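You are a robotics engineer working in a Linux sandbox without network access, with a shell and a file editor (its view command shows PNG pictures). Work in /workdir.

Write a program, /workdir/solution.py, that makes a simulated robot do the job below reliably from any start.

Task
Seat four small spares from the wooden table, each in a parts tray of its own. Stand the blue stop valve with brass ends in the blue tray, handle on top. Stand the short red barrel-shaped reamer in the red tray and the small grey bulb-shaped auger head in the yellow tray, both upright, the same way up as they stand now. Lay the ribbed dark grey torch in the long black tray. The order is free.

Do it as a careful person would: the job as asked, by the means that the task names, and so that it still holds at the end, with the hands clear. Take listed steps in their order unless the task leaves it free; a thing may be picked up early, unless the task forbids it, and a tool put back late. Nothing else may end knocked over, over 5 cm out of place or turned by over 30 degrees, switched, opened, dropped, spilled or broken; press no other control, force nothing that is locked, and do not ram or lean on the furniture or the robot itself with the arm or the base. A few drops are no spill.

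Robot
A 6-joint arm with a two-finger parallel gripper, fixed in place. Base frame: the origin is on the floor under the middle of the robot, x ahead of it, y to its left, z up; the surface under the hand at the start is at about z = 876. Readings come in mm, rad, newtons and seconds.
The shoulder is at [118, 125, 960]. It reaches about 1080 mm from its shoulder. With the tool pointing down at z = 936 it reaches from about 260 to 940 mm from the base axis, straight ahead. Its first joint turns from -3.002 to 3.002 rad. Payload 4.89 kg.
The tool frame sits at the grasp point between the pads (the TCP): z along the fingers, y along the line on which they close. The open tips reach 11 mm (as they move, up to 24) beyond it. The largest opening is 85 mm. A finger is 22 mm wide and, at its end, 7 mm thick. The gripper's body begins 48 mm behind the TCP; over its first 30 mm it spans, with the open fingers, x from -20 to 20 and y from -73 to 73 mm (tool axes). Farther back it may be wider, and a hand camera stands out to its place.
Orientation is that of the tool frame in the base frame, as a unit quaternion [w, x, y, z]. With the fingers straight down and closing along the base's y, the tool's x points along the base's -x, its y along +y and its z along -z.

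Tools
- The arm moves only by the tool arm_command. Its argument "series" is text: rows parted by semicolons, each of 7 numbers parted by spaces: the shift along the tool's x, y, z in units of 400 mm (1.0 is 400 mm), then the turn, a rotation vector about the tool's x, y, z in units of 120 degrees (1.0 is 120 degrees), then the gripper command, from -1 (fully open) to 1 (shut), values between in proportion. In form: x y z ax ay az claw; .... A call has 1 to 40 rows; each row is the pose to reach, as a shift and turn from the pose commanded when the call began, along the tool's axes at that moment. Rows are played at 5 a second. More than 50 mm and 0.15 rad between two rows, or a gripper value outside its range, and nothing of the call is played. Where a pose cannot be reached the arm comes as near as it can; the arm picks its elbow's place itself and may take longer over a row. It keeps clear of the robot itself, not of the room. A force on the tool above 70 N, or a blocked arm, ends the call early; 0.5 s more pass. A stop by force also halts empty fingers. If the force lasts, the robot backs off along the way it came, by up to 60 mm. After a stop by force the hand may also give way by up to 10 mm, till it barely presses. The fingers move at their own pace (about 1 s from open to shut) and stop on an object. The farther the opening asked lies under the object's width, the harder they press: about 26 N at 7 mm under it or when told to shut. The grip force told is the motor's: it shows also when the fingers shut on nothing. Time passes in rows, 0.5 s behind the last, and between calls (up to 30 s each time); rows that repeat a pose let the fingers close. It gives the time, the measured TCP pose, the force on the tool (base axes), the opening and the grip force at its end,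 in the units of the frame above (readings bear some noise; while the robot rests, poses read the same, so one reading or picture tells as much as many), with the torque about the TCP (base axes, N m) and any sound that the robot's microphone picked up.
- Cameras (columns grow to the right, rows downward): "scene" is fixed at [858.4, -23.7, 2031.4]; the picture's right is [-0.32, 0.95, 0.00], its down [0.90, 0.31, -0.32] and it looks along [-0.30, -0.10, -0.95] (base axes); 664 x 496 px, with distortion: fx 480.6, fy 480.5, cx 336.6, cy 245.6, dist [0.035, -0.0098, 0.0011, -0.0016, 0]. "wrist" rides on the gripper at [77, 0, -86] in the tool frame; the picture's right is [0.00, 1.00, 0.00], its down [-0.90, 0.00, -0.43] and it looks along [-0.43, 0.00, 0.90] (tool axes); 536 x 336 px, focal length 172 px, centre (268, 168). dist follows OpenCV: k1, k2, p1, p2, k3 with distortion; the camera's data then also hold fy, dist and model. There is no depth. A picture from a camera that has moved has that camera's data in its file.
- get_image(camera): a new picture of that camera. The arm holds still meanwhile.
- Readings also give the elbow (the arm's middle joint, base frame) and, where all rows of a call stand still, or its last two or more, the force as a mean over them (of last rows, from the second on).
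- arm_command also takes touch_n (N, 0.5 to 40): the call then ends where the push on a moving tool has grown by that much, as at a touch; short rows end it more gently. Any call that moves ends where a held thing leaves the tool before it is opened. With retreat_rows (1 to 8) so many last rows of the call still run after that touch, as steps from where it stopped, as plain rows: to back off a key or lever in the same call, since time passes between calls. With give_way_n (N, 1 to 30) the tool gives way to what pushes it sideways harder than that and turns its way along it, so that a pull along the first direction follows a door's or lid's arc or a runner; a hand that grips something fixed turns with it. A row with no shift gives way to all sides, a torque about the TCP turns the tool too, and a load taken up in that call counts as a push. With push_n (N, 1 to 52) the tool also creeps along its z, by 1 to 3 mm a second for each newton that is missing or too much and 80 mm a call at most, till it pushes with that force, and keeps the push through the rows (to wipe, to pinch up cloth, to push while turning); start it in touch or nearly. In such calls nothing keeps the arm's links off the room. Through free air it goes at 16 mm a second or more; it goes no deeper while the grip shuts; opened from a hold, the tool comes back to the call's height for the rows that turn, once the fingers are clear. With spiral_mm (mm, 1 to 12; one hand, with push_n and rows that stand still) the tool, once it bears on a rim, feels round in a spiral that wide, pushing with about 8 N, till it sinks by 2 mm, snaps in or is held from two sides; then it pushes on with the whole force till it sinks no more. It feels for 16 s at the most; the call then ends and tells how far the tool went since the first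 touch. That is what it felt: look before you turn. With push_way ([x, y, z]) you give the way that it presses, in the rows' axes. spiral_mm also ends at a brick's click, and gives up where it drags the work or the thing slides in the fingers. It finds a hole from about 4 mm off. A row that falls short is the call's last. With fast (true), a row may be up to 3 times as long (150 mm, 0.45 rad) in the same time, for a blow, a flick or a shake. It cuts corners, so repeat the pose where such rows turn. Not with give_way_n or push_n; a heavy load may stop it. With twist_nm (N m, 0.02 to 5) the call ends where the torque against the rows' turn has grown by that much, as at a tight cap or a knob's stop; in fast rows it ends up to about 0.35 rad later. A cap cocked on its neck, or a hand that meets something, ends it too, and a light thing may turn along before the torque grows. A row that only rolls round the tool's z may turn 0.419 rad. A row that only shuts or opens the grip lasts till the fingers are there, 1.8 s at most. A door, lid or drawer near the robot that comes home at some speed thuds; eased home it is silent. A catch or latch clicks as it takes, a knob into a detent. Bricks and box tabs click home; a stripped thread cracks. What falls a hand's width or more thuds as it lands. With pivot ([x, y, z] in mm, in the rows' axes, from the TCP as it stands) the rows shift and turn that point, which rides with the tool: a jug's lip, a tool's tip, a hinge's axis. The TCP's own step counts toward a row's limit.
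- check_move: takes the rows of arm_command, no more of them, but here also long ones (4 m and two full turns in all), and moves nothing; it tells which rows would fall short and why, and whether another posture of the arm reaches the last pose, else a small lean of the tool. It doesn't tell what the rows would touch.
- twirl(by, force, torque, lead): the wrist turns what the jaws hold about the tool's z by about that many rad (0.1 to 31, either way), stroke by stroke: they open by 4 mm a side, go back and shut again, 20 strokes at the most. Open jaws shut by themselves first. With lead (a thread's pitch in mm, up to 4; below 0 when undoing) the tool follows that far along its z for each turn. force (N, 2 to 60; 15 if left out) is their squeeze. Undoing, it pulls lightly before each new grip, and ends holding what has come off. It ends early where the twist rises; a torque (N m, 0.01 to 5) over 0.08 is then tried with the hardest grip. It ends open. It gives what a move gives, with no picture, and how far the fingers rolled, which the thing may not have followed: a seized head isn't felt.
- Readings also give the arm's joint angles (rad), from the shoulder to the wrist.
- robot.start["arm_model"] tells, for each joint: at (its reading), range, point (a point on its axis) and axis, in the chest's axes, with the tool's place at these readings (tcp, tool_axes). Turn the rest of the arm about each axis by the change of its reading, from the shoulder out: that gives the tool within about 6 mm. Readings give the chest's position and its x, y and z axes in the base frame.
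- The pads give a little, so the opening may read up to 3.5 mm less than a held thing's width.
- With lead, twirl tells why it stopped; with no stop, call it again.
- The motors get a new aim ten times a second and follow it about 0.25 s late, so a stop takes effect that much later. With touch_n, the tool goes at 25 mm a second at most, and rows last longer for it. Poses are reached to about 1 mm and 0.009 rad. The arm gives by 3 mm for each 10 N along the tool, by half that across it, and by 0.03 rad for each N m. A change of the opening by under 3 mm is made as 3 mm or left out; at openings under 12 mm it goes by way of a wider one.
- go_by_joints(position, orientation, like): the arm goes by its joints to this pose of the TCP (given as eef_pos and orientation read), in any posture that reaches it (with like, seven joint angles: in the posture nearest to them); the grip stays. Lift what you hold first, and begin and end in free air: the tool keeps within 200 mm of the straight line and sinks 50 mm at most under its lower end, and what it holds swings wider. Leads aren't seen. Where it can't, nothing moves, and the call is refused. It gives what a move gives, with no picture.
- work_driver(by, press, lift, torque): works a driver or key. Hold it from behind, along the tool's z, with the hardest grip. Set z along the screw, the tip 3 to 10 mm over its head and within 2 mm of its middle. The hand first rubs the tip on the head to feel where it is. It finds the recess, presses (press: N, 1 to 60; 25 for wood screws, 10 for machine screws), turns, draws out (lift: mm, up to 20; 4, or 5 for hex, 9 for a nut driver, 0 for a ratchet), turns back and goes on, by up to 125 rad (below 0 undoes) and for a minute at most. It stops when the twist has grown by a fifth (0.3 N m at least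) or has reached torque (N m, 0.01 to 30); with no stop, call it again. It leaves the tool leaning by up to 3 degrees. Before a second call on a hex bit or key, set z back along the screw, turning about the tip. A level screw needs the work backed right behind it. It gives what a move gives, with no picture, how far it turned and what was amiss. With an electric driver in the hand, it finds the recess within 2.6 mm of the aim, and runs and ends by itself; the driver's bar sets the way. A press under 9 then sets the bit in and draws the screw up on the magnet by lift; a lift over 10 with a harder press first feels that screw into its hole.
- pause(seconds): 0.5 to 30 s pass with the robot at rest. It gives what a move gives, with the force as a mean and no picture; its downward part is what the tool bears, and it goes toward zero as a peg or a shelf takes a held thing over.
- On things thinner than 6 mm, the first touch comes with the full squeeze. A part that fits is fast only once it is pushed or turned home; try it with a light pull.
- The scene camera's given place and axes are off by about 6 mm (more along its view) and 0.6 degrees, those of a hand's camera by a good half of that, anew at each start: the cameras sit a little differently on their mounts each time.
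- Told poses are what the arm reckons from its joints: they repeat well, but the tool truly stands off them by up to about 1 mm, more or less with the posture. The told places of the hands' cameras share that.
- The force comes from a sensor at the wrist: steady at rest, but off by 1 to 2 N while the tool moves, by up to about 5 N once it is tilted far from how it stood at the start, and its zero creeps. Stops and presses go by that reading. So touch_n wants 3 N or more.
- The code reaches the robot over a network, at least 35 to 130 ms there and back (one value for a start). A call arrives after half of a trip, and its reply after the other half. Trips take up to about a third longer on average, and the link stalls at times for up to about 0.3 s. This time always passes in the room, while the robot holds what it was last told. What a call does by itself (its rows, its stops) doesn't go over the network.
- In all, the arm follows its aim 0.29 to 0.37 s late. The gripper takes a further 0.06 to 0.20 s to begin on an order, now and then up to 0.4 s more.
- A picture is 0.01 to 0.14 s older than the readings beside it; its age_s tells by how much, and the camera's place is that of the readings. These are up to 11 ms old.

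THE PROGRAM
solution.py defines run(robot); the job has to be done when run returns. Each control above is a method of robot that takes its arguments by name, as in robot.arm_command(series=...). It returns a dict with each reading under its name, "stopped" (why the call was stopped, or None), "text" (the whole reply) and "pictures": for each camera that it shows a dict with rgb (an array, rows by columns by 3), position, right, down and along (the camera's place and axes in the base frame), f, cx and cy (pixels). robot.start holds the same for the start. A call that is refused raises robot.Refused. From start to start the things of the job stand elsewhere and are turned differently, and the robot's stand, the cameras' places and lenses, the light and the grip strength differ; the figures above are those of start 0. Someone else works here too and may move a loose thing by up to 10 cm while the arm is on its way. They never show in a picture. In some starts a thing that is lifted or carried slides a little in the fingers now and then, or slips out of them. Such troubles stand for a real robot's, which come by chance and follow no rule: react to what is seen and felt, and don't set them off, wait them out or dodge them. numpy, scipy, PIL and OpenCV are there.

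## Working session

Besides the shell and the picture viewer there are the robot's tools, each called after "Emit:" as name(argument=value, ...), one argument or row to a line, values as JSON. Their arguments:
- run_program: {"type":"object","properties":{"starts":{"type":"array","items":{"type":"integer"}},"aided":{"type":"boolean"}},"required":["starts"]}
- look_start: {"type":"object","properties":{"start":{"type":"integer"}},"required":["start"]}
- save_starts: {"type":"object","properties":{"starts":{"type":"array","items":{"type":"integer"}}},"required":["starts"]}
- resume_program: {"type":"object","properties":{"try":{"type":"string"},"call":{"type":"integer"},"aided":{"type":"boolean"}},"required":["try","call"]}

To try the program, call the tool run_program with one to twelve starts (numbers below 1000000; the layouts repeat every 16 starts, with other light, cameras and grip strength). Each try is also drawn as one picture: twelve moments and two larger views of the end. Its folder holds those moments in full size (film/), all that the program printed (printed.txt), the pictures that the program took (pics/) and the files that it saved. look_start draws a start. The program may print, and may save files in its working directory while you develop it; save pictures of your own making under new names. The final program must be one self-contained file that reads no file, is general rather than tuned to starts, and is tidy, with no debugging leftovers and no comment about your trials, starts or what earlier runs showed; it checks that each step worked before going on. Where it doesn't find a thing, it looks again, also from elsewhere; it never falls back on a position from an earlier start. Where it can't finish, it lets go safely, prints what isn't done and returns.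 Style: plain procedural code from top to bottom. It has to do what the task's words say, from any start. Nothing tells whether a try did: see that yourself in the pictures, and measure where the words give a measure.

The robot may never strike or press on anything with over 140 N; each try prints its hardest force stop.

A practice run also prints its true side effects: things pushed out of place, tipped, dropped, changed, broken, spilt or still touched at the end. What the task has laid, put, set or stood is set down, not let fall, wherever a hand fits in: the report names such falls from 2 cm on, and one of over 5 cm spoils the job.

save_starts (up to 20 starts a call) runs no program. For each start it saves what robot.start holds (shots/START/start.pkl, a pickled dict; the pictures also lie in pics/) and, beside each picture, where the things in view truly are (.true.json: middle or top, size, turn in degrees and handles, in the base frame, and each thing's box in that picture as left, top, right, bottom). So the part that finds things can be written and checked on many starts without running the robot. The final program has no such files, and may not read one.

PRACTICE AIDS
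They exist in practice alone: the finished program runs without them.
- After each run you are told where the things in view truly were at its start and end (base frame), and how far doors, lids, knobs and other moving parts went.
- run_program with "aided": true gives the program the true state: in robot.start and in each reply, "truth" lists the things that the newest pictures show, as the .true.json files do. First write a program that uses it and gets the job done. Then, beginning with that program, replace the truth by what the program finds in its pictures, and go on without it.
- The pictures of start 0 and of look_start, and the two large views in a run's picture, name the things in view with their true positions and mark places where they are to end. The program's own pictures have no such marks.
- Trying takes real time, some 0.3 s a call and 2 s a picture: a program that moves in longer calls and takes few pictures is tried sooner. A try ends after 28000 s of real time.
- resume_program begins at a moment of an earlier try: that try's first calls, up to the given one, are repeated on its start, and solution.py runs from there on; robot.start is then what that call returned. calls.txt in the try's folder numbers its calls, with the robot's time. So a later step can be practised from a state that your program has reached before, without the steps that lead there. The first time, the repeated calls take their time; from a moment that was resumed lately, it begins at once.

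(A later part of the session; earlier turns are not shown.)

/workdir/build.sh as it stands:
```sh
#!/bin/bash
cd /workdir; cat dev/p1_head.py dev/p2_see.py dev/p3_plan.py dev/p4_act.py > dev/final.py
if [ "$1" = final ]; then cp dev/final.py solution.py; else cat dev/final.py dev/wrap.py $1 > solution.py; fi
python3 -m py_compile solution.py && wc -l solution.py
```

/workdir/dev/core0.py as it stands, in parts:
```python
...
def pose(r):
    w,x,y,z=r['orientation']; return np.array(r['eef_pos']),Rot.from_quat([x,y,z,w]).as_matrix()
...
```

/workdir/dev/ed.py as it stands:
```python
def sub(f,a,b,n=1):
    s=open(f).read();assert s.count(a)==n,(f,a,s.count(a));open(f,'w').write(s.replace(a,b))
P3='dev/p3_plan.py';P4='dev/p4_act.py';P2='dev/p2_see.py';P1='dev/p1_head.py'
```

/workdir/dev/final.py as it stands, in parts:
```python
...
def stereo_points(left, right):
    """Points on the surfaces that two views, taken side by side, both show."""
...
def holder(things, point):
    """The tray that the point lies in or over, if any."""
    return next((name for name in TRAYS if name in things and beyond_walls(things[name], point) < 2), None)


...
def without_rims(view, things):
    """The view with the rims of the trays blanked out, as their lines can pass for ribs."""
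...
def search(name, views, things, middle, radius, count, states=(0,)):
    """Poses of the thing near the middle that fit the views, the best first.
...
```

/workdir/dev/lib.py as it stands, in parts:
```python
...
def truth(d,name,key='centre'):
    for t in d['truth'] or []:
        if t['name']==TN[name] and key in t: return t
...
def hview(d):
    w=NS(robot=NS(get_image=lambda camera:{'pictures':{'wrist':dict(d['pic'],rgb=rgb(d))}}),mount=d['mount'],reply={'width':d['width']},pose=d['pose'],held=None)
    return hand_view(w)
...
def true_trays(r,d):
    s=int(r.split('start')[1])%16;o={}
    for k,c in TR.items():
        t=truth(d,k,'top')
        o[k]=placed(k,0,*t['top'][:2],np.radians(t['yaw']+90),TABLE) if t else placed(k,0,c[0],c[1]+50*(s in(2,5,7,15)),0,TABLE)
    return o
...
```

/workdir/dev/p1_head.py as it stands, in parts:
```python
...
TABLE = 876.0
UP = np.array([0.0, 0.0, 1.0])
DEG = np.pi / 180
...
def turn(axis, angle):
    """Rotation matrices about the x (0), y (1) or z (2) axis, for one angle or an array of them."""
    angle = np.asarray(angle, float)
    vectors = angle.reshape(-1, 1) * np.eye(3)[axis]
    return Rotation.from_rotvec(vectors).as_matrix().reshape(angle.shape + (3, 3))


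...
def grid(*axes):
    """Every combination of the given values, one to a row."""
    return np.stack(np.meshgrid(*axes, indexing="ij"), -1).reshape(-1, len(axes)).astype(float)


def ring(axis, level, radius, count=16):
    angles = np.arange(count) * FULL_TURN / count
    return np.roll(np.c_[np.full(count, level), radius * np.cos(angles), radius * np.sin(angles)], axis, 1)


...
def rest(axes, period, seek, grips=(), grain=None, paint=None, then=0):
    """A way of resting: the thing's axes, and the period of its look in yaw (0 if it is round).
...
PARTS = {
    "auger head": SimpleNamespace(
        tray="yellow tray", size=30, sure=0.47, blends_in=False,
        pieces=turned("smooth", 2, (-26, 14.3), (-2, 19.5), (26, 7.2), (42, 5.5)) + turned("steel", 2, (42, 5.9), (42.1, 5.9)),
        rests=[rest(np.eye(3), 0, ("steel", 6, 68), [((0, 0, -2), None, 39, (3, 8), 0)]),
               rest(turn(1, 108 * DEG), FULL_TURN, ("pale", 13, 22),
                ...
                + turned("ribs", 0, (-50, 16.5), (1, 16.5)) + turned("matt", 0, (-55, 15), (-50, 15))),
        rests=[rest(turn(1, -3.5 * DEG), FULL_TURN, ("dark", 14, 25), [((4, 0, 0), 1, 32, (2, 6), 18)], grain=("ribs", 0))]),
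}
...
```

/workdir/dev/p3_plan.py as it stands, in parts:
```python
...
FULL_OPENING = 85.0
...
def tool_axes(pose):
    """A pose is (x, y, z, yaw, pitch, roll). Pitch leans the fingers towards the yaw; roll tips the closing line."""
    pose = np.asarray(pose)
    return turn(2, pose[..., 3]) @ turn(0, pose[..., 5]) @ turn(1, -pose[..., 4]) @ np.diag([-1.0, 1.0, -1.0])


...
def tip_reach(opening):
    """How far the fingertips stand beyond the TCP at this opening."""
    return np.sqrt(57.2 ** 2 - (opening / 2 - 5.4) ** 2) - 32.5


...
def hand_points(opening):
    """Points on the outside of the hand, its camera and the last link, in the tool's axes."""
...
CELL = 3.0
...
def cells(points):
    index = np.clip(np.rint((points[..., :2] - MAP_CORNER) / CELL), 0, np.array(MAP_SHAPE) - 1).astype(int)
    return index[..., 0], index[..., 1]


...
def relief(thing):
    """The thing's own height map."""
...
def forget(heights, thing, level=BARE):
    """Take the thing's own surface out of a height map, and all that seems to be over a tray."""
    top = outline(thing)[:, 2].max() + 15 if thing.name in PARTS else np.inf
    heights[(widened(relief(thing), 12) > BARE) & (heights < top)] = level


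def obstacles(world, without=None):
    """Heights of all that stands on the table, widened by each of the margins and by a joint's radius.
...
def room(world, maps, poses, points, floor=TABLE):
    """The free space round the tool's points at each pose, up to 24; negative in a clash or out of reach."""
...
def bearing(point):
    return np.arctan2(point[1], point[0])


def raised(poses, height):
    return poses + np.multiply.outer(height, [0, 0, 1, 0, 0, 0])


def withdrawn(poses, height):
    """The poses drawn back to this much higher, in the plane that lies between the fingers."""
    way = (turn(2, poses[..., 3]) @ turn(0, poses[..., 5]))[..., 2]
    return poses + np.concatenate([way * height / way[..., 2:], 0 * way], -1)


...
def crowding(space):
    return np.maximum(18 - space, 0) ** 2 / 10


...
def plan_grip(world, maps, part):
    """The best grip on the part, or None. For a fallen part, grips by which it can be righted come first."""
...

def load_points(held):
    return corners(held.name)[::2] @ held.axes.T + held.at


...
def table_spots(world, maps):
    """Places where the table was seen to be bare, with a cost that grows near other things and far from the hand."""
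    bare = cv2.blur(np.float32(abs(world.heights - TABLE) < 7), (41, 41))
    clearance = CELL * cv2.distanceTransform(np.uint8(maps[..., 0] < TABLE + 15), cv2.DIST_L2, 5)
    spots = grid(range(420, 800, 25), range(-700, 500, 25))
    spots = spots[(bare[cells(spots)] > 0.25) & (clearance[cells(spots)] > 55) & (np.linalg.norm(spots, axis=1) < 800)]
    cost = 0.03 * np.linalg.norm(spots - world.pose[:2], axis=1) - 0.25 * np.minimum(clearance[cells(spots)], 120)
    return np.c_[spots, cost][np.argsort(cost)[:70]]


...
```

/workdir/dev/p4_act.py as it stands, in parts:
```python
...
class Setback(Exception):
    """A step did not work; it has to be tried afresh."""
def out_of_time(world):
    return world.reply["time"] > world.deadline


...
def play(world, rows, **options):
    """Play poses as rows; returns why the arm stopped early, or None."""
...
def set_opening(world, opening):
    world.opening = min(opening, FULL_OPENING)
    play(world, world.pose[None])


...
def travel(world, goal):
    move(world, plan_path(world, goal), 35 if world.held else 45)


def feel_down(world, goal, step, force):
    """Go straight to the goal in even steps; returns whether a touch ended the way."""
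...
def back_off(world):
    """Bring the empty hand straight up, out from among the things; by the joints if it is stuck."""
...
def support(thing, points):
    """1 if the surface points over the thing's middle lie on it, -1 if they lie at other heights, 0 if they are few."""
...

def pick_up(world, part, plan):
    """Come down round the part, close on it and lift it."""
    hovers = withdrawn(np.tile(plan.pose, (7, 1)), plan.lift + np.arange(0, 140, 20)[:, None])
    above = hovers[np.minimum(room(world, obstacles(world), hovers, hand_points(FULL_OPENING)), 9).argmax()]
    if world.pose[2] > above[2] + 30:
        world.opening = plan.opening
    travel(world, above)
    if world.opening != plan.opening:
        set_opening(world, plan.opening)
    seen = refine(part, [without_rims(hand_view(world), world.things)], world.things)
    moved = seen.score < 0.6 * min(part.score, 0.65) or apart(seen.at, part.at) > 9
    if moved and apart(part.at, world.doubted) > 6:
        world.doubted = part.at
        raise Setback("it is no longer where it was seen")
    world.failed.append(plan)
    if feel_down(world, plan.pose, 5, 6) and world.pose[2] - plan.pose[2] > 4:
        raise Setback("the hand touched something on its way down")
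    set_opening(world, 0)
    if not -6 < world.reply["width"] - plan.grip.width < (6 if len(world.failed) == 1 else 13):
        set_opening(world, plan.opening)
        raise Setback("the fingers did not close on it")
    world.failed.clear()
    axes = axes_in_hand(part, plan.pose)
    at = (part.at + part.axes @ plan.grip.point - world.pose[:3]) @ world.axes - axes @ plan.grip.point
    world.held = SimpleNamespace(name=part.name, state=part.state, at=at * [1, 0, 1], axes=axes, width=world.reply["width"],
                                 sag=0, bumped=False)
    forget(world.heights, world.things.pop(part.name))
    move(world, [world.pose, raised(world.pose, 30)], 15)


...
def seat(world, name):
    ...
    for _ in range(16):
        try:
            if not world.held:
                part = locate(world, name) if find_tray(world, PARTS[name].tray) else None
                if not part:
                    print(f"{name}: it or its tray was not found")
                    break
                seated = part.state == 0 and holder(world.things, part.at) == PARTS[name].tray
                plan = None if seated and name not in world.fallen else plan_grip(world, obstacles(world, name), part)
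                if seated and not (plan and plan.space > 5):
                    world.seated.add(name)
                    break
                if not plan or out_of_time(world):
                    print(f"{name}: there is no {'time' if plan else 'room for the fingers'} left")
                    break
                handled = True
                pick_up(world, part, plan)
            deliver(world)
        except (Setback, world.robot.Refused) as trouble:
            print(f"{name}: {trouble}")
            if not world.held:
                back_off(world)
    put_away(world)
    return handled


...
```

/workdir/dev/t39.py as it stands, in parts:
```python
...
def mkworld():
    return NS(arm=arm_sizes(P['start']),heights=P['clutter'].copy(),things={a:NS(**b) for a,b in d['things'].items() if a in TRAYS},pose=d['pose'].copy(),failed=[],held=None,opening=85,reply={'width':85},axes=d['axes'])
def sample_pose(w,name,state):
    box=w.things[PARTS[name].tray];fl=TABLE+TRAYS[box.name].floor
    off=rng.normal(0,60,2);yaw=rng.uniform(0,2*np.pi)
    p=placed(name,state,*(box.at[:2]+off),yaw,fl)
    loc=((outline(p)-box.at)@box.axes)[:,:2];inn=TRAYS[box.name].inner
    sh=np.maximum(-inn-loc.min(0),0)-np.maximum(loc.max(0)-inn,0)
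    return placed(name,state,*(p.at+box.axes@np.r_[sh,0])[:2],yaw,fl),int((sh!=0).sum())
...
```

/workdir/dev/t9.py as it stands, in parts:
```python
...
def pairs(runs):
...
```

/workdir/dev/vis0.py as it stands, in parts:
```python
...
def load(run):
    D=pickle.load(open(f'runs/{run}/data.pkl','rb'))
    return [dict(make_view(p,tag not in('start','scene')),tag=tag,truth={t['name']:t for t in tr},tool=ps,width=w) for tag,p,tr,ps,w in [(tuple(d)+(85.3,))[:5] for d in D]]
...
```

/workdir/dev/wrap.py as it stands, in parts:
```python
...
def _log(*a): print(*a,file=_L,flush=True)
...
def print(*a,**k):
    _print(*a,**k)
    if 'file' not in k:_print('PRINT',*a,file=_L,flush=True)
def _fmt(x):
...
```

```bash
cd /workdir && cat > /tmp/e2.py <<'EOF'
exec(open('dev/ed.py').read())
sub(P3,'''def load_points(held):''','''def clearances(maps):
    """A map of the level distance to the nearest obstacle."""
    return CELL * cv2.distanceTransform(np.uint8(maps[..., 0] < TABLE + 15), cv2.DIST_L2, 5)


def plan_drag(world, maps, part):
    """A way of drawing the part out of a tight place with the shut fingertips on its top, or None."""
    directions = ring(2, 0, 1)
    way = directions[clearances(maps)[cells(part.at + 40 * directions)].argmax()]
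    top = np.r_[(part.at - 5 * way)[:2], relief(part)[cells(part.at)]]
    attitudes = grid(bearing(top) + np.arange(-180, 180, 10) * DEG, np.arange(-30, 31, 10) * DEG, np.arange(-16, 17, 8) * DEG)
    poses = np.c_[np.tile(top, (len(attitudes), 1)), attitudes]
    poses[:, :3] -= tool_axes(poses)[..., 2] * tip_reach(0)
    shift = np.r_[30 * way, 0, 0, 0]
    space = np.min([room(world, maps, ends, hand_points(0), part.floor) for ends in (poses, poses + shift, raised(poses, 30))], axis=0)
    cost = crowding(space) + 20 * abs(poses[:, 4:]).sum(1) + 0.7 * abs(poses[:, 3] - world.pose[3]) - 5 * abs(tool_axes(poses)[..., 0] @ way)
    k = cost.argmin()
    return SimpleNamespace(pose=poses[k], shift=shift, lift=30, space=space[k]) if space[k] > 2 else None


def load_points(held):''')
sub(P3,'''    clearance = CELL * cv2.distanceTransform(np.uint8(maps[..., 0] < TABLE + 15), cv2.DIST_L2, 5)
''','''    clearance = clearances(maps)
''')
sub(P4,'''def pick_up(world, part, plan):
    """Come down round the part, close on it and lift it."""
    hovers = withdrawn(np.tile(plan.pose, (7, 1)), plan.lift + np.arange(0, 140, 20)[:, None])
    above = hovers[np.minimum(room(world, obstacles(world), hovers, hand_points(FULL_OPENING)), 9).argmax()]
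    if world.pose[2] > above[2] + 30:
        world.opening = plan.opening
    travel(world, above)
    if world.opening != plan.opening:
        set_opening(world, plan.opening)
''','''def hover(world, plan):
    """Bring the hand over the plan's pose, as low as it is clear of everything, and give it the plan's opening."""
    poses = withdrawn(np.tile(plan.pose, (7, 1)), plan.lift + np.arange(0, 140, 20)[:, None])
    above = poses[np.minimum(room(world, obstacles(world), poses, hand_points(FULL_OPENING)), 9).argmax()]
    if world.pose[2] > above[2] + 30:
        world.opening = plan.opening
    travel(world, above)
    if world.opening != plan.opening:
        set_opening(world, plan.opening)


def drag_clear(world, part, plan):
    """Press lightly on the part and draw it a little way into the open."""
    hover(world, plan)
    if not feel_down(world, withdrawn(plan.pose, -14), 4, 4) or world.pose[2] > plan.pose[2] + 12:
        raise Setback("the fingertips did not come down on it")
    play(world, world.pose + np.linspace(0, 1, 12)[:, None] * plan.shift, push_n=4, push_way=list(-UP @ world.axes))
    world.failed.clear()
    world.places[part.name] = [part.at + plan.shift[:3]]
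    forget(world.heights, world.things.pop(part.name))
    back_off(world)


def pick_up(world, part, plan):
    """Come down round the part, close on it and lift it."""
    hover(world, plan)
''')
sub(P3,'shift=shift, lift=30,','shift=shift, lift=30, opening=0,')
sub(P4,'''                plan = None if seated and name not in world.fallen else plan_grip(world, obstacles(world, name), part)
                if seated and not (plan and plan.space > 5):
                    world.seated.add(name)
                    break
                if not plan or out_of_time(world):
                    print(f"{name}: there is no {'time' if plan else 'room for the fingers'} left")
                    break
                handled = True
                pick_up(world, part, plan)
''','''                maps = obstacles(world, name)
                plan = None if seated and name not in world.fallen else plan_grip(world, maps, part)
                if seated and not (plan and plan.space > 5):
                    world.seated.add(name)
                    break
                drag = plan_drag(world, maps, part) if not plan or plan.space < 3 and world.failed else None
                if not (plan or drag) or out_of_time(world):
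                    print(f"{name}: there is no {'time' if plan or drag else 'room for the fingers'} left")
                    break
                handled = True
                if drag:
                    drag_clear(world, part, drag)
                    continue
                pick_up(world, part, plan)
''')
EOF
python3 /tmp/e2.py && ./build.sh && cat > dev/t40.py <<'EOF'
src=open('/workdir/dev/t39.py').read().split("if __name__")[0]
exec(src)
import time
for name,state in (('auger head',1),('reamer',1),('reamer',2),('valve',4)):
    n=0
    while n<6:
        w=mkworld();p,k=sample_pose(w,name,state);w.things[name]=p
        if k==0: continue
        maps=obstacles(w,name)
        pl=plan_grip(w,maps,p)
        if pl: continue
        n+=1;t=time.time()
        dr=plan_drag(w,maps,p);box=w.things[PARTS[name].tray]
        print(name,state,(p.at-box.at),dr and (dr.pose[:3]-p.at,np.degrees(dr.pose[3:]),dr.shift[:2],round(dr.space,1)),round(time.time()-t,2),flush=True)
EOF
time python3 dev/t40.py; grep -n "DROP\|slipped" runs/017_start40/log.txt | head -3; sed -n 20,45p runs/017_start40/calls.txt | cut -c1-150
```

```text
1458 solution.py
auger head 1 [ 67.9 -40.1  22.6] (array([ 0.4, -2. , 45.7]), array([ 1.1, 10. ,  0. ]), array([-27.7,  11.5]), np.float64(9.0)) 0.18
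auger head 1 [ 71.5 -63.4  22.6] (array([-0.7,  3.1, 44.8]), array([ -0.3,  10. , -16. ]), array([-21.2,  21.2]), np.float64(6.0)) 0.17
auger head 1 [74.4 65.7 22.6] (array([-0.9, -3. , 44.8]), array([-1.8, 10. , 16. ]), array([-21.2, -21.2]), np.float64(6.0)) 0.25
auger head 1 [65.9 60.5 22.6] (array([-1. , -2.9, 44.8]), array([-2.4, 10. , 16. ]), array([-21.2, -21.2]), np.float64(12.0)) 0.23
auger head 1 [34.9 74.9 22.6] (array([-0.2,  0.8, 45.7]), array([87.8, 10. ,  0. ]), array([ -0., -30.]), np.float64(3.0)) 0.22
auger head 1 [62.7 73.6 22.6] (array([-3.2, -0.5, 44.8]), array([ 88.4,  10. , -16. ]), array([-21.2, -21.2]), np.float64(6.0)) 0.22
reamer 1 [ 63.8 -59.6  29.5] (array([-3.2, -3.1, 49. ]), array([ 86.3,   0. , -16. ]), array([-21.2,  21.2]), np.float64(9.0)) 0.21
reamer 1 [66.8 59.7 29.5] (array([-6.9, -3.5, 46.5]), array([20.4, 30. ,  8. ]), array([-21.2, -21.2]), np.float64(12.0)) 0.21
reamer 1 [-60.7 -64.2  29.5] (array([-3.4,  0.7, 49.6]), array([ 88., -10.,   0.]), array([21.2, 21.2]), np.float64(18.0)) 0.13
reamer 1 [ 68.  -64.4  29.5] (array([-5.2,  5. , 46.7]), array([135.7, -30. ,   0. ]), array([-21.2,  21.2]), np.float64(9.0)) 0.2
reamer 1 [-58.9 -62.6  29.5] (array([-3.4,  0.7, 49.6]), array([ 88.2, -10. ,   0. ]), array([21.2, 21.2]), np.float64(18.0)) 0.13
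reamer 1 [ 64.1 -63.7  29.5] (array([-3.5,  0. , 48.6]), array([ 95.9, -10. , -16. ]), array([-21.2,  21.2]), np.float64(12.0)) 0.21
reamer 2 [65.  70.4 29.1] (array([-3.6,  0.3, 48.2]), array([ 81.6,  10. , -16. ]), array([-21.2, -21.2]), np.float64(6.0)) 0.24
reamer 2 [-62.9  66.7  29.1] (array([-3.7, -0.7, 49.2]), array([88.4, 10. ,  0. ]), array([ 21.2, -21.2]), np.float64(12.0)) 0.18
reamer 2 [ 70.5 -66.5  29.1] (array([-3.5,  0.1, 48.2]), array([ 95.5, -10. , -16. ]), array([-21.2,  21.2]), np.float64(6.0)) 0.21
reamer 2 [48.2 70.  29.1] (array([ 2.1,  0.4, 49.2]), array([92.4, 10. ,  0. ]), array([-11.5, -27.7]), np.float64(9.0)) 0.24
reamer 2 [ 70.2 -56.9  29.1] (array([-1.4,  2.6, 48.2]), array([  6.6,  10. , -16. ]), array([-21.2,  21.2]), np.float64(12.0)) 0.24
reamer 2 [52.2 70.5 29.1] (array([-1.3,  0.2, 48.9]), array([92.3, 10. , -8. ]), array([-11.5, -27.7]), np.float64(9.0)) 0.23
valve 4 [  2.8 -72.1  49. ] (array([ 0. , -5. , 69.4]), array([13.8,  0. ,  0. ]), array([ 0., 30.]), np.float64(9.0)) 0.22
valve 4 [68.7 24.9 49. ] (array([ 5. ,  0. , 69.4]), array([7.9, 0. , 0. ]), array([-30.,   0.]), np.float64(9.0)) 0.21
valve 4 [-62.6  72.1  49. ] (array([-3.5,  3.5, 69.4]), array([-8.9,  0. ,  0. ]), array([ 21.2, -21.2]), np.float64(9.0)) 0.13
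valve 4 [ 9.5 72.1 49. ] (array([ 0. ,  5. , 69.4]), array([-7.1,  0. ,  0. ]), array([ -0., -30.]), np.float64(9.0)) 0.19
valve 4 [ 71.5 -72.2  49. ] (array([ 3.5, -3.5, 69.4]), array([87.4,  0. ,  0. ]), array([-21.2,  21.2]), np.float64(9.0)) 0.21
valve 4 [-25.  -72.2  49. ] (array([ 0. , -5. , 69.4]), array([12.3,  0. ,  0. ]), array([ 0., 30.]), np.float64(9.0)) 0.21
51:DROP auger head 17 18 [ 670.  -348.2 1027.2]
54:PRINT auger head: it slipped out of the fingers
80:DROP valve 21 25 [ 432.7 -127.9 1070. ]
20 25.6 s get_image
21 29.6 s arm_command
22 29.7 s get_image
23 31.3 s arm_command
24 31.5 s get_image
25 31.9 s get_image
26 32.4 s get_image
27 65.5 s arm_command
28 65.7 s get_image
29 67.3 s arm_command
30 67.5 s get_image
31 72.5 s arm_command
32 72.6 s get_image
33 76.8 s arm_command
34 78.6 s arm_command
35 80.3 s arm_command
36 85.6 s arm_command
37 87.5 s arm_command
38 88.7 s arm_command
39 91.0 s arm_command
40 92.9 s arm_command
41 95.1 s arm_command
42 95.2 s get_image
43 96.8 s arm_command
44 97.0 s get_image
45 103.9 s arm_command
real	0m37.633s
user	0m36.458s
sys	0m1.305s
```

```bash
cd /workdir && cat dev/t33.py && grep -n "IMG wrist hand_view<look" runs/017_start44/log.txt | grep "t90" | cut -c1-200 | head -20; cat dev/t35.py; cat /tmp/ev3.py
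```

```text
exec(open('/workdir/dev/lib.py').read())
ims=[]
for a in sys.argv[1:]:
    r,n,name=a.split(':');D,P=load(r);name='auger head' if name=='auger' else name
    if n[0]=='@':
        c=[(np.linalg.norm((np.array(truth(d,name)['centre'])-d['pic']['position'])*[2,2,1]),k) for k,d in D.items() if k>int(n[1:]) and d['cam']=='wrist' and truth(d,name)];n=min(c)[1]
    d=D[int(n)];v=hview(d);t=truth(d,name);print(a,n,t['centre'],t['tilt'],t['yaw'],d['who'])
    u=project(v,np.array(t['centre'],float));ims.append(cv2.resize(cv2.getRectSubPix(v.rgb,(200,160),tuple(map(float,u))),None,fx=2,fy=2,interpolation=cv2.INTER_CUBIC))
sheet(ims,4,'dev/o.png')
257:175 IMG wrist hand_view<look<close_views<inspect torch:[580.0, -537.0, 931.0] y146 t90
259:177 IMG wrist hand_view<look<close_views<inspect torch:[580.0, -537.0, 931.0] y146 t90
265:179 IMG wrist hand_view<look<close_views<inspect auger head:[684.0, -365.0, 914.0] y73 t0 torch:[580.0, -537.0, 931.0] y146 t90
267:181 IMG wrist hand_view<look<close_views<inspect auger head:[684.0, -365.0, 914.0] y73 t0 torch:[580.0, -537.0, 931.0] y146 t90
273:183 IMG wrist hand_view<look<close_views<inspect auger head:[684.0, -365.0, 914.0] y73 t0 torch:[580.0, -537.0, 931.0] y146 t90
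275:185 IMG wrist hand_view<look<close_views<inspect auger head:[684.0, -365.0, 914.0] y73 t0 torch:[580.0, -537.0, 931.0] y146 t90
280:187 IMG wrist hand_view<look<close_views<inspect torch:[580.0, -537.0, 931.0] y146 t90
282:189 IMG wrist hand_view<look<close_views<inspect torch:[580.0, -537.0, 931.0] y146 t90
287:191 IMG wrist hand_view<look<close_views<inspect torch:[580.0, -537.0, 931.0] y146 t90
289:193 IMG wrist hand_view<look<close_views<inspect torch:[580.0, -537.0, 931.0] y146 t90
294:195 IMG wrist hand_view<look<close_views<inspect torch:[580.0, -537.0, 931.0] y146 t90
296:197 IMG wrist hand_view<look<close_views<inspect torch:[580.0, -537.0, 931.0] y146 t90
304:200 IMG wrist hand_view<look<close_views<inspect torch:[580.0, -537.0, 931.0] y146 t90
306:202 IMG wrist hand_view<look<close_views<inspect torch:[580.0, -537.0, 931.0] y146 t90
311:204 IMG wrist hand_view<look<close_views<inspect torch:[580.0, -537.0, 931.0] y146 t90
313:206 IMG wrist hand_view<look<close_views<inspect torch:[580.0, -537.0, 931.0] y146 t90
from t12 import *
RES={'015_start1':2,'015_start12':2.2,'015_start14':2,'015_start15':1,'015_start18':1.5,'015_start19':6.3,'015_start21':6.3,'015_start24':.5,'015_start4':2.7,'015_start7':1.2,'016_start22':3,'016_start26':3.3,'016_start27':2,'016_start29':1.8,'016_start32':2.2,'016_start34':1.5,'016_start35':2.2,'016_start37':2,'016_start39':-2.3,'016_start9':4.8}
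def one(c):
    r,n,name=c;D,P=load(r);d=D[n];t=truth(d,name);vs=[hview(dict(x,mount=x['mount']+RES[r]*np.array([0,-.27,.96]))) for x in(d,D[n+2])];T=true_trays(r,d);st=true_state(name,t)
    pts=stereo_points(*vs);t0=time.time();vs=[without_rims(v,T) for v in vs];mid=np.r_[(vs[0].at+vs[1].at)[:2]/2,896]
    f=search(name,vs,T,mid,190,5,range(len(PARTS[name].rests)))
    o=[]
    for p in f:
        u=pts[np.linalg.norm(pts[:,:2]-p.at[:2],axis=1)<14,2];top=outline(p)[:,2].max()
        o.append((p.state,np.linalg.norm((p.at-t['centre'])[:2]),p.score,holder(T,p.at) or 'table',len(u),int((abs(u-top+8)<12).sum()),support(p,pts),p.at))
    return (name,st,holder(T,np.array(t['centre'])) or 'table',r,n,o,time.time()-t0)
if __name__=='__main__':
    runs=[r for r in RES]
    C=[c for c in pairs(runs) if c[2][:5] in sys.argv[1] and (len(sys.argv)<3 or eval(sys.argv[2]))];print(len(C))
    pickle.dump(Pool(2).map(one,C,1),open('/tmp/t35.pkl','wb'))
import pickle,numpy as np
np.set_printoptions(precision=0,suppress=True,linewidth=200)
R=pickle.load(open('/tmp/t35.pkl','rb'));K={}
for x in R:K.setdefault(x[:3],[]).append(x)
for k,v in sorted(K.items()):
    g=[max([o for o in x[5] if o[0]==x[1] and o[1]<18],key=lambda o:o[2],default=None) for x in v]
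    s=[o[2] if o else 0 for o in g];gg=[o for o in g if o]
    print(k,len(v),'true',np.percentile(s,[0,10,50,100])*100,'support -/0/+',[sum(o[6]==q for o in gg) for q in(-1,0,1)],'t %.1f'%np.mean([x[6] for x in v]),[(x[3][4:],x[4]) for x,o in zip(v,g) if not o or o[6]<0])
    adj=lambda o:o[2]+{-1:-.13,0:0,1:.1}[o[6]]
    for x,o in zip(v,g):
        w=[q for q in x[5] if q[0]!=x[1] and q[1]<50]
        if o and w and max(map(adj,w))>adj(o)-.03:print('    rival',x[3],x[4],round(o[2],2),o[6],[(q[0],round(float(q[2]),2),q[6]) for q in w[:2]])
F={}
for x in R:
    for o in x[5]:
        if o[1]>(70 if x[0]=='torch' else 40) and o[2]>.3:F.setdefault((x[0],o[0],o[3]),[]).append((*o,x[3][4:],x[4]))
for k,v in sorted(F.items()):
    print('FALSE',k,len(v),[max([(round(float(o[2]),2),o[8][5:],o[9]) for o in v if o[6]==q],default=None) for q in(-1,0,1)])
```

```bash
cd /workdir && python3 dev/t33.py 017_start44:175:torch 017_start44:179:torch 017_start44:183:torch 017_start44:187:torch 017_start44:191:torch 017_start44:195:torch 017_start44:200:torch 017_start44:204:torch; sed -n 1,40p dev/t12.py
```

```text
017_start44:175:torch 175 [580.0, -537.0, 931.0] 90 146.0 hand_view<look<close_views<inspect
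017_start44:179:torch 179 [580.0, -537.0, 931.0] 90 146.0 hand_view<look<close_views<inspect
017_start44:183:torch 183 [580.0, -537.0, 931.0] 90 146.0 hand_view<look<close_views<inspect
017_start44:187:torch 187 [580.0, -537.0, 931.0] 90 146.0 hand_view<look<close_views<inspect
017_start44:191:torch 191 [580.0, -537.0, 931.0] 90 146.0 hand_view<look<close_views<inspect
017_start44:195:torch 195 [580.0, -537.0, 931.0] 90 146.0 hand_view<look<close_views<inspect
017_start44:200:torch 200 [580.0, -537.0, 931.0] 90 146.0 hand_view<look<close_views<inspect
017_start44:204:torch 204 [580.0, -537.0, 931.0] 90 146.0 hand_view<look<close_views<inspect
from t9 import *
import functools
@functools.lru_cache(2)
def survey_map(r):
    f=f'/workdir/dev/cl_{r}.npy'
    if os.path.exists(f): return np.load(f)
    D,_=load(r);S=[k for k in sorted(D) if 'survey' in D[k]['who'] and D[k]['cam']=='wrist'];w=NS(heights=np.full(MAP_SHAPE,BARE,np.float32))
    for k in S:D[k]['mount']=D[max(D)]['mount']
    for i,j in zip(S[::2],S[1::2]): map_points(w,stereo_points(hview(D[i]),hview(D[j])))
    np.save(f,w.heights);return w.heights
def one(c):
    r,n,name=c;D,P=load(r);d=D[n];t=truth(d,name);vs=[hview(d),hview(D[n+2])];T=true_trays(r,d);st=true_state(name,t)
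    pts=stereo_points(*vs);cl=survey_map(r).copy();w=NS(heights=cl.copy(),clutter=cl,things=T,met={name},places={})
    t0=next(truth(x,name) for x in D.values() if truth(x,name));p=placed(name,0,*t0['centre'][:2],np.radians(t0['yaw']),TABLE)
    w.clutter[widened(relief(p),12)>BARE]=TABLE
    map_points(w,pts)
    t0=time.time();vs=[without_rims(v,T) for v in vs];mid=np.r_[(vs[0].at+vs[1].at)[:2]/2,896];w.places[name]=[mid]
    f=weighed(w,search(name,vs,T,mid,190,5,range(len(PARTS[name].rests))),pts)
    e=lambda p:np.linalg.norm((p.at-t['centre'])[:2])
    good=[p for p in f if p.state==st and e(p)<14];wrong=[p for p in f if p.state!=st and e(p)<40];false=[p for p in f if e(p)>=40]
    g=lambda l:l[0].score if l else 0
    return (name,st,holder(T,np.array(t['centre'])) or 'table',r,n,g(good),g(wrong),g(false),e(good[0]) if good else -1,time.time()-t0,false[0] if false else None)
if __name__=='__main__':
    runs=sorted(os.path.basename(x) for p in sys.argv[2:] for x in glob.glob('/workdir/runs/'+p))

    C=[c for c in pairs(runs) if sys.argv[1]=='all' or c[2][:5] in sys.argv[1]];print(len(C))
    for r in runs: survey_map(r)
    R=Pool(2).map(one,C,1);K={}
    for x in R:K.setdefault(x[:3],[]).append(x)
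    for k,v in sorted(K.items()):
        a=np.array([x[5:10] for x in v]);print(*k,len(v),'true %.2f-%.2f-%.2f'%(a[:,0].min(),np.median(a[:,0]),a[:,0].max()),'other %.2f false %.2f'%(a[:,1].max(),a[:,2].max()),'margin %.2f'%(a[:,0]-a[:,1:3].max(1)).min(),'err %.1f t %.1f'%(a[:,3].max(),a[:,4].mean()))
        for x in v:
            if x[5]<max(x[6:8])+0.03 or x[7]>0.85*PARTS[k[0]].sure+.03:print('     ',x[3],x[4],np.round(x[5:8],2).tolist(),x[10] and (x[10].state,x[10].at))
```

View /workdir/dev/o.png

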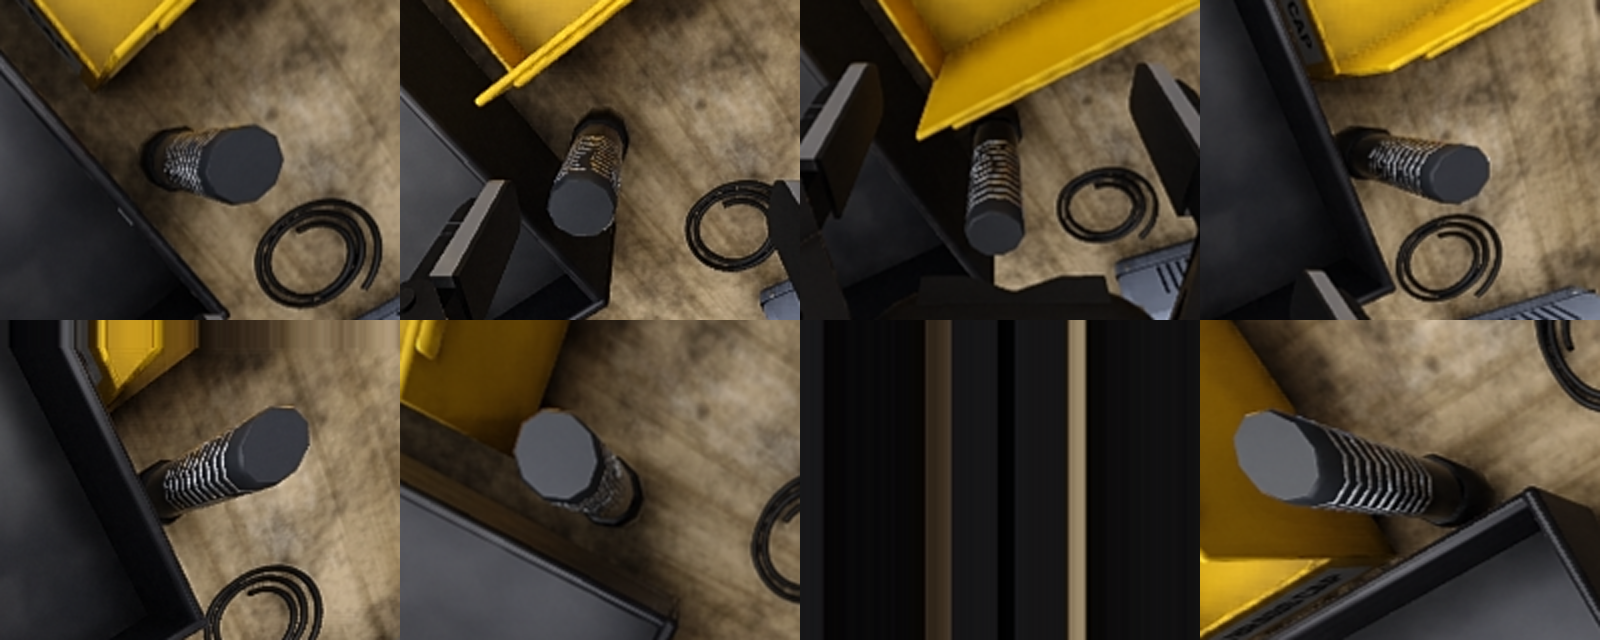

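```bash
cd /workdir && cat > /tmp/e3.py <<'EOF'
exec(open('dev/ed.py').read())
sub(P1,'''[((4, 0, 0), 1, 32, (2, 6), 18)], grain=("ribs", 0))]),''','''[((4, 0, 0), 1, 32, (2, 6), 18)], grain=("ribs", 0)),
               rest(turn(1, 90 * DEG), 0, ("dark", 14, 110), [((-22, 0, 0), None, 33, (60,), 0)], grain=("ribs", 0),
                    paint={"matt": "dark"})]),''')
EOF
python3 /tmp/e3.py && ./build.sh && cat dev/t9.py | head -30 && cat > dev/t41.py <<'EOF'
from t12 import *
def one(c):
    r,n=c;name='torch';D,P=load(r);d=D[n];t=truth(d,name);vs=[hview(x) for x in(d,D[n+2])];T=true_trays(r,d)
    pts=stereo_points(*vs);t0=time.time();vs=[without_rims(v,T) for v in vs];mid=np.r_[(vs[0].at+vs[1].at)[:2]/2,896]
    f=search(name,vs,T,mid,190,5,range(2))
    o=[(p.state,round(float(np.linalg.norm((p.at-t['centre'])[:2]))) if t else -1,round(float(p.score),2),support(p,pts),(holder(T,p.at) or 't')[:3]) for p in f]
    print(r,n,t and (t['centre'][2],t['tilt']),[x for x in o if x[0]==0][:2],[x for x in o if x[0]==1][:3],round(time.time()-t0,1),flush=True)
if __name__=='__main__':
    C=[('017_start44',n) for n in (175,179,183,187,191,195,204)]
    C+=[c[:2] for c in pairs(['017_start40','017_start41','017_start42','017_start43','017_start45','017_start47','015_start19','015_start21']) if c[2]=='torch']
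    Pool(2).map(one,C,1)
EOF
cd dev && time python3 t41.py
```

```text
1460 solution.py
from lib import *
import glob,time,os
from multiprocessing import Pool
cv2.setNumThreads(1)
def pairs(runs):
    o=[]
    for r in runs:
        D,_=load(r);ns=sorted(D);seen=set()
        for n in ns:
            d=D[n]
            if d['who'].startswith('hand_view<look') and 'survey' not in d['who'] and n+2 in D and D[n+2]['who']==d['who'] and abs(np.linalg.norm(d['pose'][:3]-D[n+2]['pose'][:3])-43)<3:
                for name in PARTS:
                    t=truth(d,name)
                    if t and np.linalg.norm((np.array(t['centre'])-d['pic']['position'])[:2])<120:
                        k=(name,tuple(t['centre']),tuple(np.round(np.array(d['pic']['position'])/40)))
                        if k not in seen and true_state(name,t) is not None: seen.add(k);o.append((r,n,name))
    return o
def one(c):
    r,n,name=c;D,_=load(r);d=D[n];t=truth(d,name);vs=[hview(d),hview(D[n+2])];T=true_trays(r,d);st=true_state(name,t)
    t0=time.time();vs=[without_rims(v,T) for v in vs];mid=np.r_[(vs[0].at+vs[1].at)[:2]/2,896]
    f=search(name,vs,T,mid,190,5,range(len(PARTS[name].rests)))
    e=lambda p:np.linalg.norm((p.at-t['centre'])[:2])
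    good=[p for p in f if p.state==st and e(p)<14];wrong=[p for p in f if p.state!=st and e(p)<40];false=[p for p in f if e(p)>=40]
    g=lambda l:l[0].score if l else 0
    return (name,st,holder(T,np.array(t['centre'])) or 'table',r[4:],n,g(good),g(wrong),g(false),e(good[0]) if good else -1,time.time()-t0,false[0] if false else None)
if __name__=='__main__':
    runs=sorted(os.path.basename(x) for p in sys.argv[2:] for x in glob.glob('/workdir/runs/'+p))
    C=[c for c in pairs(runs) if sys.argv[1]=='all' or c[2][:5] in sys.argv[1]]
    R=Pool(2).map(one,C,1);K={}
    for x in R:K.setdefault(x[:3],[]).append(x)
017_start44 179 (931.0, 90) [] [(1, 4, 0.5, 0, 't'), (1, 4, 0.49, 0, 't'), (1, 4, 0.48, 0, 't')] 2.3
017_start44 183 (931.0, 90) [(0, 193, 0.26, 0, 'bla')] [(1, 3, 0.62, 1, 't')] 1.1
017_start44 175 (931.0, 90) [(0, 11, 0.3, 0, 't'), (0, 229, 0.29, 0, 'bla')] [(1, 2, 0.67, 1, 't'), (1, 3, 0.66, 1, 't'), (1, 3, 0.66, 1, 't')] 5.4
017_start44 187 (931.0, 90) [(0, 398, 0.31, 0, 't'), (0, 180, 0.3, -1, 'bla')] [(1, 5, 0.65, 1, 't'), (1, 247, 0.28, 0, 'bla'), (1, 186, 0.28, 0, 'bla')] 4.7
017_start44 191 (931.0, 90) [(0, 24, 0.42, -1, 't'), (0, 24, 0.41, 0, 't')] [(1, 4, 0.64, 1, 't'), (1, 129, 0.3, 0, 'bla'), (1, 139, 0.29, 0, 'bla')] 4.5
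017_start44 195 (931.0, 90) [] [(1, 4, 0.46, 1, 't'), (1, 3, 0.45, 1, 't'), (1, 81, 0.32, 0, 'bla')] 2.0
017_start44 204 (931.0, 90) [(0, 19, 0.42, 0, 't'), (0, 199, 0.35, 0, 'bla')] [(1, 3, 0.54, 1, 't'), (1, 7, 0.49, 1, 't'), (1, 101, 0.31, 0, 'bla')] 2.1
017_start40 132 (895.0, 4) [(0, 2, 0.67, 1, 't'), (0, 2, 0.66, 1, 't')] [(1, 1, 0.31, -1, 't'), (1, 186, 0.28, -1, 't')] 2.9
017_start40 146 (895.0, 18) [(0, 2, 0.54, 1, 't'), (0, 223, 0.42, 0, 't')] [] 2.3
017_start40 150 (895.0, 18) [(0, 3, 0.58, 1, 't')] [(1, 136, 0.31, 0, 'bla')] 1.9
017_start40 163 (931.0, 18) [(0, 3, 0.55, 1, 'bla'), (0, 3, 0.55, 1, 'bla')] [(1, 29, 0.37, -1, 'bla'), (1, 24, 0.34, -1, 'bla'), (1, 19, 0.32, -1, 'bla')] 4.1
017_start40 177 (931.0, 18) [(0, 3, 0.48, 1, 'bla'), (0, 3, 0.48, 1, 'bla')] [(1, 6, 0.27, -1, 'bla'), (1, 20, 0.27, -1, 'bla'), (1, 10, 0.26, -1, 'bla')] 4.0
017_start41 292 (895.0, 4) [(0, 2, 0.76, 1, 't'), (0, 1, 0.75, 1, 't')] [(1, 5, 0.35, -1, 't'), (1, 105, 0.31, 1, 't'), (1, 23, 0.3, -1, 't')] 3.1
017_start41 310 (895.0, 126) [(0, 3, 0.75, 1, 't'), (0, 3, 0.73, 1, 't')] [(1, 143, 0.35, 0, 'bla'), (1, 81, 0.34, 0, 'bla'), (1, 142, 0.33, 0, 'bla')] 5.4
017_start41 326 (931.0, 126) [(0, 3, 0.49, 1, 'bla'), (0, 3, 0.49, 1, 'bla')] [(1, 34, 0.36, -1, 'bla'), (1, 21, 0.3, -1, 'bla'), (1, 84, 0.28, 0, 'bla')] 4.2
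017_start42 186 (895.0, 18) [(0, 3, 0.79, 1, 't'), (0, 4, 0.78, 1, 't')] [(1, 16, 0.3, -1, 't'), (1, 16, 0.3, -1, 't')] 3.0
017_start42 208 (895.0, 90) [(0, 3, 0.83, 1, 't'), (0, 3, 0.83, 1, 't')] [(1, 9, 0.31, -1, 't'), (1, 9, 0.31, -1, 't'), (1, 32, 0.31, -1, 't')] 2.9
017_start43 235 (895.0, 4) [(0, 0, 0.8, 1, 't'), (0, 0, 0.8, 1, 't')] [(1, 8, 0.32, -1, 't'), (1, 106, 0.27, 1, 't'), (1, 105, 0.25, 1, 't')] 3.1
017_start42 224 (931.0, 90) [(0, 3, 0.54, 1, 'bla'), (0, 3, 0.54, 1, 'bla')] [(1, 23, 0.31, -1, 'bla'), (1, 74, 0.31, 0, 'bla'), (1, 13, 0.29, -1, 'bla')] 4.2
017_start43 253 (931.0, 90) [(0, 3, 0.5, 1, 'bla'), (0, 56, 0.42, 1, 'bla')] [(1, 34, 0.32, -1, 'bla'), (1, 8, 0.31, -1, 'bla'), (1, 80, 0.3, 0, 'bla')] 4.0
017_start43 249 (931.0, 90) [(0, 0, 0.53, 1, 'bla'), (0, 49, 0.4, 1, 'bla')] [(1, 19, 0.38, -1, 'bla'), (1, 26, 0.38, -1, 'bla'), (1, 26, 0.37, -1, 'bla')] 4.1
017_start45 149 (895.0, 4) [(0, 3, 0.78, 1, 't'), (0, 3, 0.77, 1, 't')] [(1, 21, 0.29, -1, 't'), (1, 4, 0.28, -1, 't')] 2.7
017_start43 267 (931.0, 90) [(0, 1, 0.53, 1, 'bla'), (0, 1, 0.53, 1, 'bla')] [(1, 18, 0.3, -1, 'bla'), (1, 73, 0.29, 0, 'bla'), (1, 4, 0.24, -1, 'bla')] 4.1
017_start45 163 (931.0, 4) [(0, 3, 0.59, 1, 'bla'), (0, 3, 0.58, 1, 'bla')] [(1, 30, 0.39, -1, 'bla'), (1, 27, 0.39, -1, 'bla'), (1, 30, 0.38, -1, 'bla')] 3.7
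017_start45 167 (931.0, 4) [(0, 3, 0.49, 1, 'bla'), (0, 5, 0.41, 1, 'bla')] [(1, 42, 0.36, -1, 'bla'), (1, 44, 0.36, -1, 'bla'), (1, 42, 0.36, -1, 'bla')] 4.1
017_start45 181 (931.0, 4) [(0, 3, 0.5, 1, 'bla'), (0, 3, 0.5, 1, 'bla')] [(1, 38, 0.34, -1, 'bla'), (1, 34, 0.33, -1, 'bla'), (1, 31, 0.3, 0, 'bla')] 3.9
017_start47 164 (895.0, 4) [(0, 0, 0.78, 1, 't'), (0, 0, 0.78, 1, 't')] [(1, 5, 0.23, -1, 't')] 3.0
017_start47 178 (931.0, 54) [(0, 2, 0.53, 1, 'bla'), (0, 3, 0.52, 1, 'bla')] [(1, 34, 0.42, -1, 'bla'), (1, 34, 0.41, -1, 'bla'), (1, 25, 0.41, -1, 'bla')] 3.9
017_start47 192 (931.0, 54) [(0, 5, 0.46, 1, 'bla'), (0, 0, 0.46, 1, 'bla')] [(1, 34, 0.31, -1, 'bla'), (1, 34, 0.31, 0, 'bla'), (1, 11, 0.28, -1, 'bla')] 3.7
015_start19 88 (895.0, 4) [(0, 3, 0.81, 1, 't'), (0, 3, 0.8, 1, 't')] [(1, 32, 0.27, -1, 't')] 2.8
015_start19 104 (931.0, 18) [(0, 5, 0.52, 1, 'bla'), (0, 4, 0.52, 1, 'bla')] [(1, 23, 0.3, -1, 'bla'), (1, 5, 0.29, -1, 'bla'), (1, 36, 0.28, 0, 'bla')] 4.2
015_start21 88 (895.0, 4) [(0, 3, 0.74, 1, 't'), (0, 3, 0.74, 1, 't')] [(1, 2, 0.25, -1, 't'), (1, 2, 0.24, -1, 't'), (1, 10, 0.23, -1, 't')] 2.8
015_start21 104 (931.0, 4) [(0, 5, 0.48, 1, 'bla'), (0, 5, 0.48, 1, 'bla')] [(1, 32, 0.3, -1, 'bla'), (1, 32, 0.3, -1, 'bla'), (1, 37, 0.28, 0, 'bla')] 4.0
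real	1m5.511s
user	2m5.913s
sys	0m0.826s
```

```bash
cd /workdir && cat > dev/x_only.py <<'EOF'

_seat=seat;_SE=set()
def seat(world,name):
    if name in _SE or name!=_ONLY: return False
    _SE.add(name);return _seat(world,name)
_dc=drag_clear
def drag_clear(w,part,plan): _log('  > grip DRAG',_fmt(plan),plan.shift);return _dc(w,part,plan)
_ONLY='auger head'
EOF
./build.sh dev/x_only.py; sed -n 48,56p runs/017_start40/log.txt | cut -c1-150
```

```text
1468 solution.py
34 arm set_opening<pick_up<pick_up<seat t78.6 [623.9, -43.8, 902.2] w 39.3 g 39.1 F [-0.8, -0.3, -0.3]  mean force: [-0.71, -0.26, 0.05]
35 arm move<pick_up<pick_up<seat t80.3 [623.9, -43.7, 932.4] w 39.3 g 38.7 F [-1.0, 0.2, -1.1] 
36 arm move<travel<deliver<seat t85.6 [669.7, -348.4, 1026.8] w 46.5 g 0.0 F [-0.4, 0.3, -1.0]  mean force: [-0.44, 0.02, -0.65] heard: thud
DROP auger head 17 18 [ 670.  -348.2 1027.2]
37 arm move<travel<deliver<seat t87.5 [669.7, -348.4, 1026.6] w 0.0 g 32.1 F [-0.5, 0.2, -0.4]  mean force: [-0.43, 0.23, -0.82]
38 arm set_opening<check_hold<move<travel t88.7 [669.7, -348.4, 1026.7] w 0.0 g 32.3 F [-0.4, 0.5, -1.1]  mean force: [-0.46, 0.27, -0.82]
PRINT auger head: it slipped out of the fingers
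39 arm back_off<seat<seat t91.0 [669.5, -348.1, 1086.6] w 0.0 g 31.9 F [-0.5, -0.3, -0.7] 
40 arm move<travel<look<close_views t92.9 [647.9, -291.7, 1042.4] w 0.0 g 32.4 F [0.3, -1.4, -0.2] 
```

Emit:
resume_program(
  try="017_start40",
  call=38,
  aided=true,
)

```text
start 40: the program ran to its end; ended at 328 s after 97 calls; force stops 0; side effects: none; picture: runs/018_start40/film.png
truly, at the start (base frame, mm): blue stop valve middle [915.0, -100.0, 908.0], turned -90.0 degrees; 25 mm weld cap bin top [420.0, -130.0, 880.0], turned -90.0 degrees; hand reamer middle [876.0, 77.0, 901.0], turned -125.0 degrees; 25 mm weld bend bin top [420.0, 110.0, 880.0], turned -90.0 degrees; auger head middle [624.0, -45.0, 910.0], turned -52.0 degrees; 15 mm brass cap bin top [670.0, -370.0, 880.0], turned -90.0 degrees; inspection torch middle [713.0, -588.0, 895.0], turned -130.0 degrees; black accessory tray top [430.0, -450.0, 912.0], turned -90.0 degrees; twenty-five mm weld bend bin middle [420.0, 110.0, 926.0], turned -90.0 degrees; battery pack middle [492.0, 464.0, 970.0], turned -114.0 degrees; leaflet middle [645.0, 155.0, 876.0], its own corners [[569.0, 32.0, 876.0], [729.0, 38.0, 876.0], [721.0, 278.0, 876.0], [561.0, 272.0, 876.0]], 100% lying open; cordless deburrer middle [515.0, 516.0, 919.0], turned -114.0 degrees; cordless deburrer trigger middle [526.0, 540.0, 956.0], slid to -0.0 (shut 0.0, open 5.0)
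truly, at the end (base frame, mm): blue stop valve middle [915.0, -100.0, 908.0], turned -90.0 degrees; 25 mm weld cap bin top [420.0, -130.0, 880.0], turned -90.0 degrees; hand reamer middle [876.0, 77.0, 901.0], turned -125.0 degrees; 25 mm weld bend bin top [420.0, 110.0, 880.0], turned -90.0 degrees; auger head middle [678.0, -361.0, 914.0], turned -106.0 degrees; 15 mm brass cap bin top [670.0, -370.0, 880.0], turned -90.0 degrees; inspection torch middle [713.0, -588.0, 895.0], turned -130.0 degrees; black accessory tray top [430.0, -450.0, 912.0], turned -90.0 degrees; fifteen mm brass cap bin middle [670.0, -370.0, 926.0], turned -90.0 degrees; strap wrench middle [795.0, -121.0, 890.0], turned -94.0 degrees; hand tube bender middle [910.0, -297.0, 890.0], turned -102.0 degrees; hand tube bender arm middle [956.0, -322.0, 893.0], turned to 0.0 degrees (shut 0.0, open 170.0); drain gun drum middle [904.0, -577.0, 981.0], turned to -0.0 degrees (shut 0.0, open 360.0); stop valve knob middle [915.0, -100.0, 954.0], turned to 0.0 degrees (shut 0.0, open 90.0); drain gun middle [963.0, -485.0, 947.0], turned -123.0 degrees; drain gun trigger middle [813.0, -635.0, 976.0], slid to -0.0 (shut 0.0, open 5.0)
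truly, parts that move: cordless deburrer trigger slides from 0 (shut) to 5 (open) mm: -0 at the start, -0 to -0 on the way, -0 at the end; pipe wrench hook jaw slides from -18 (shut) to 20 (open) mm: 0 at the start, 0 to 0 on the way, 0 at the end; drain gun trigger slides from 0 (shut) to 5 (open) mm: -0 at the start, -0 to -0 on the way, -0 at the end; drain gun drum turns from 0 (shut) to 360 (open) degrees: -0 at the start, -0 to -0 on the way, -0 at the end; battery tester test key slides from 0 (shut) to 5 (open) mm: -0 at the start, -0 to -0 on the way, -0 at the end; stop valve knob turns from 0 (shut) to 90 (open) degrees: 0 at the start, 0 to 0 on the way, 0 at the end; hand tube bender arm turns from 0 (shut) to 170 (open) degrees: 0 at the start, 0 to 0 on the way, 0 at the end; black listening case right latch turns from 0 (shut) to 170 (open) degrees: 170 at the start, 170 to 170 on the way, 170 at the end
auger head: it is no longer where it was seen
Not done: valve, reamer, torch
```

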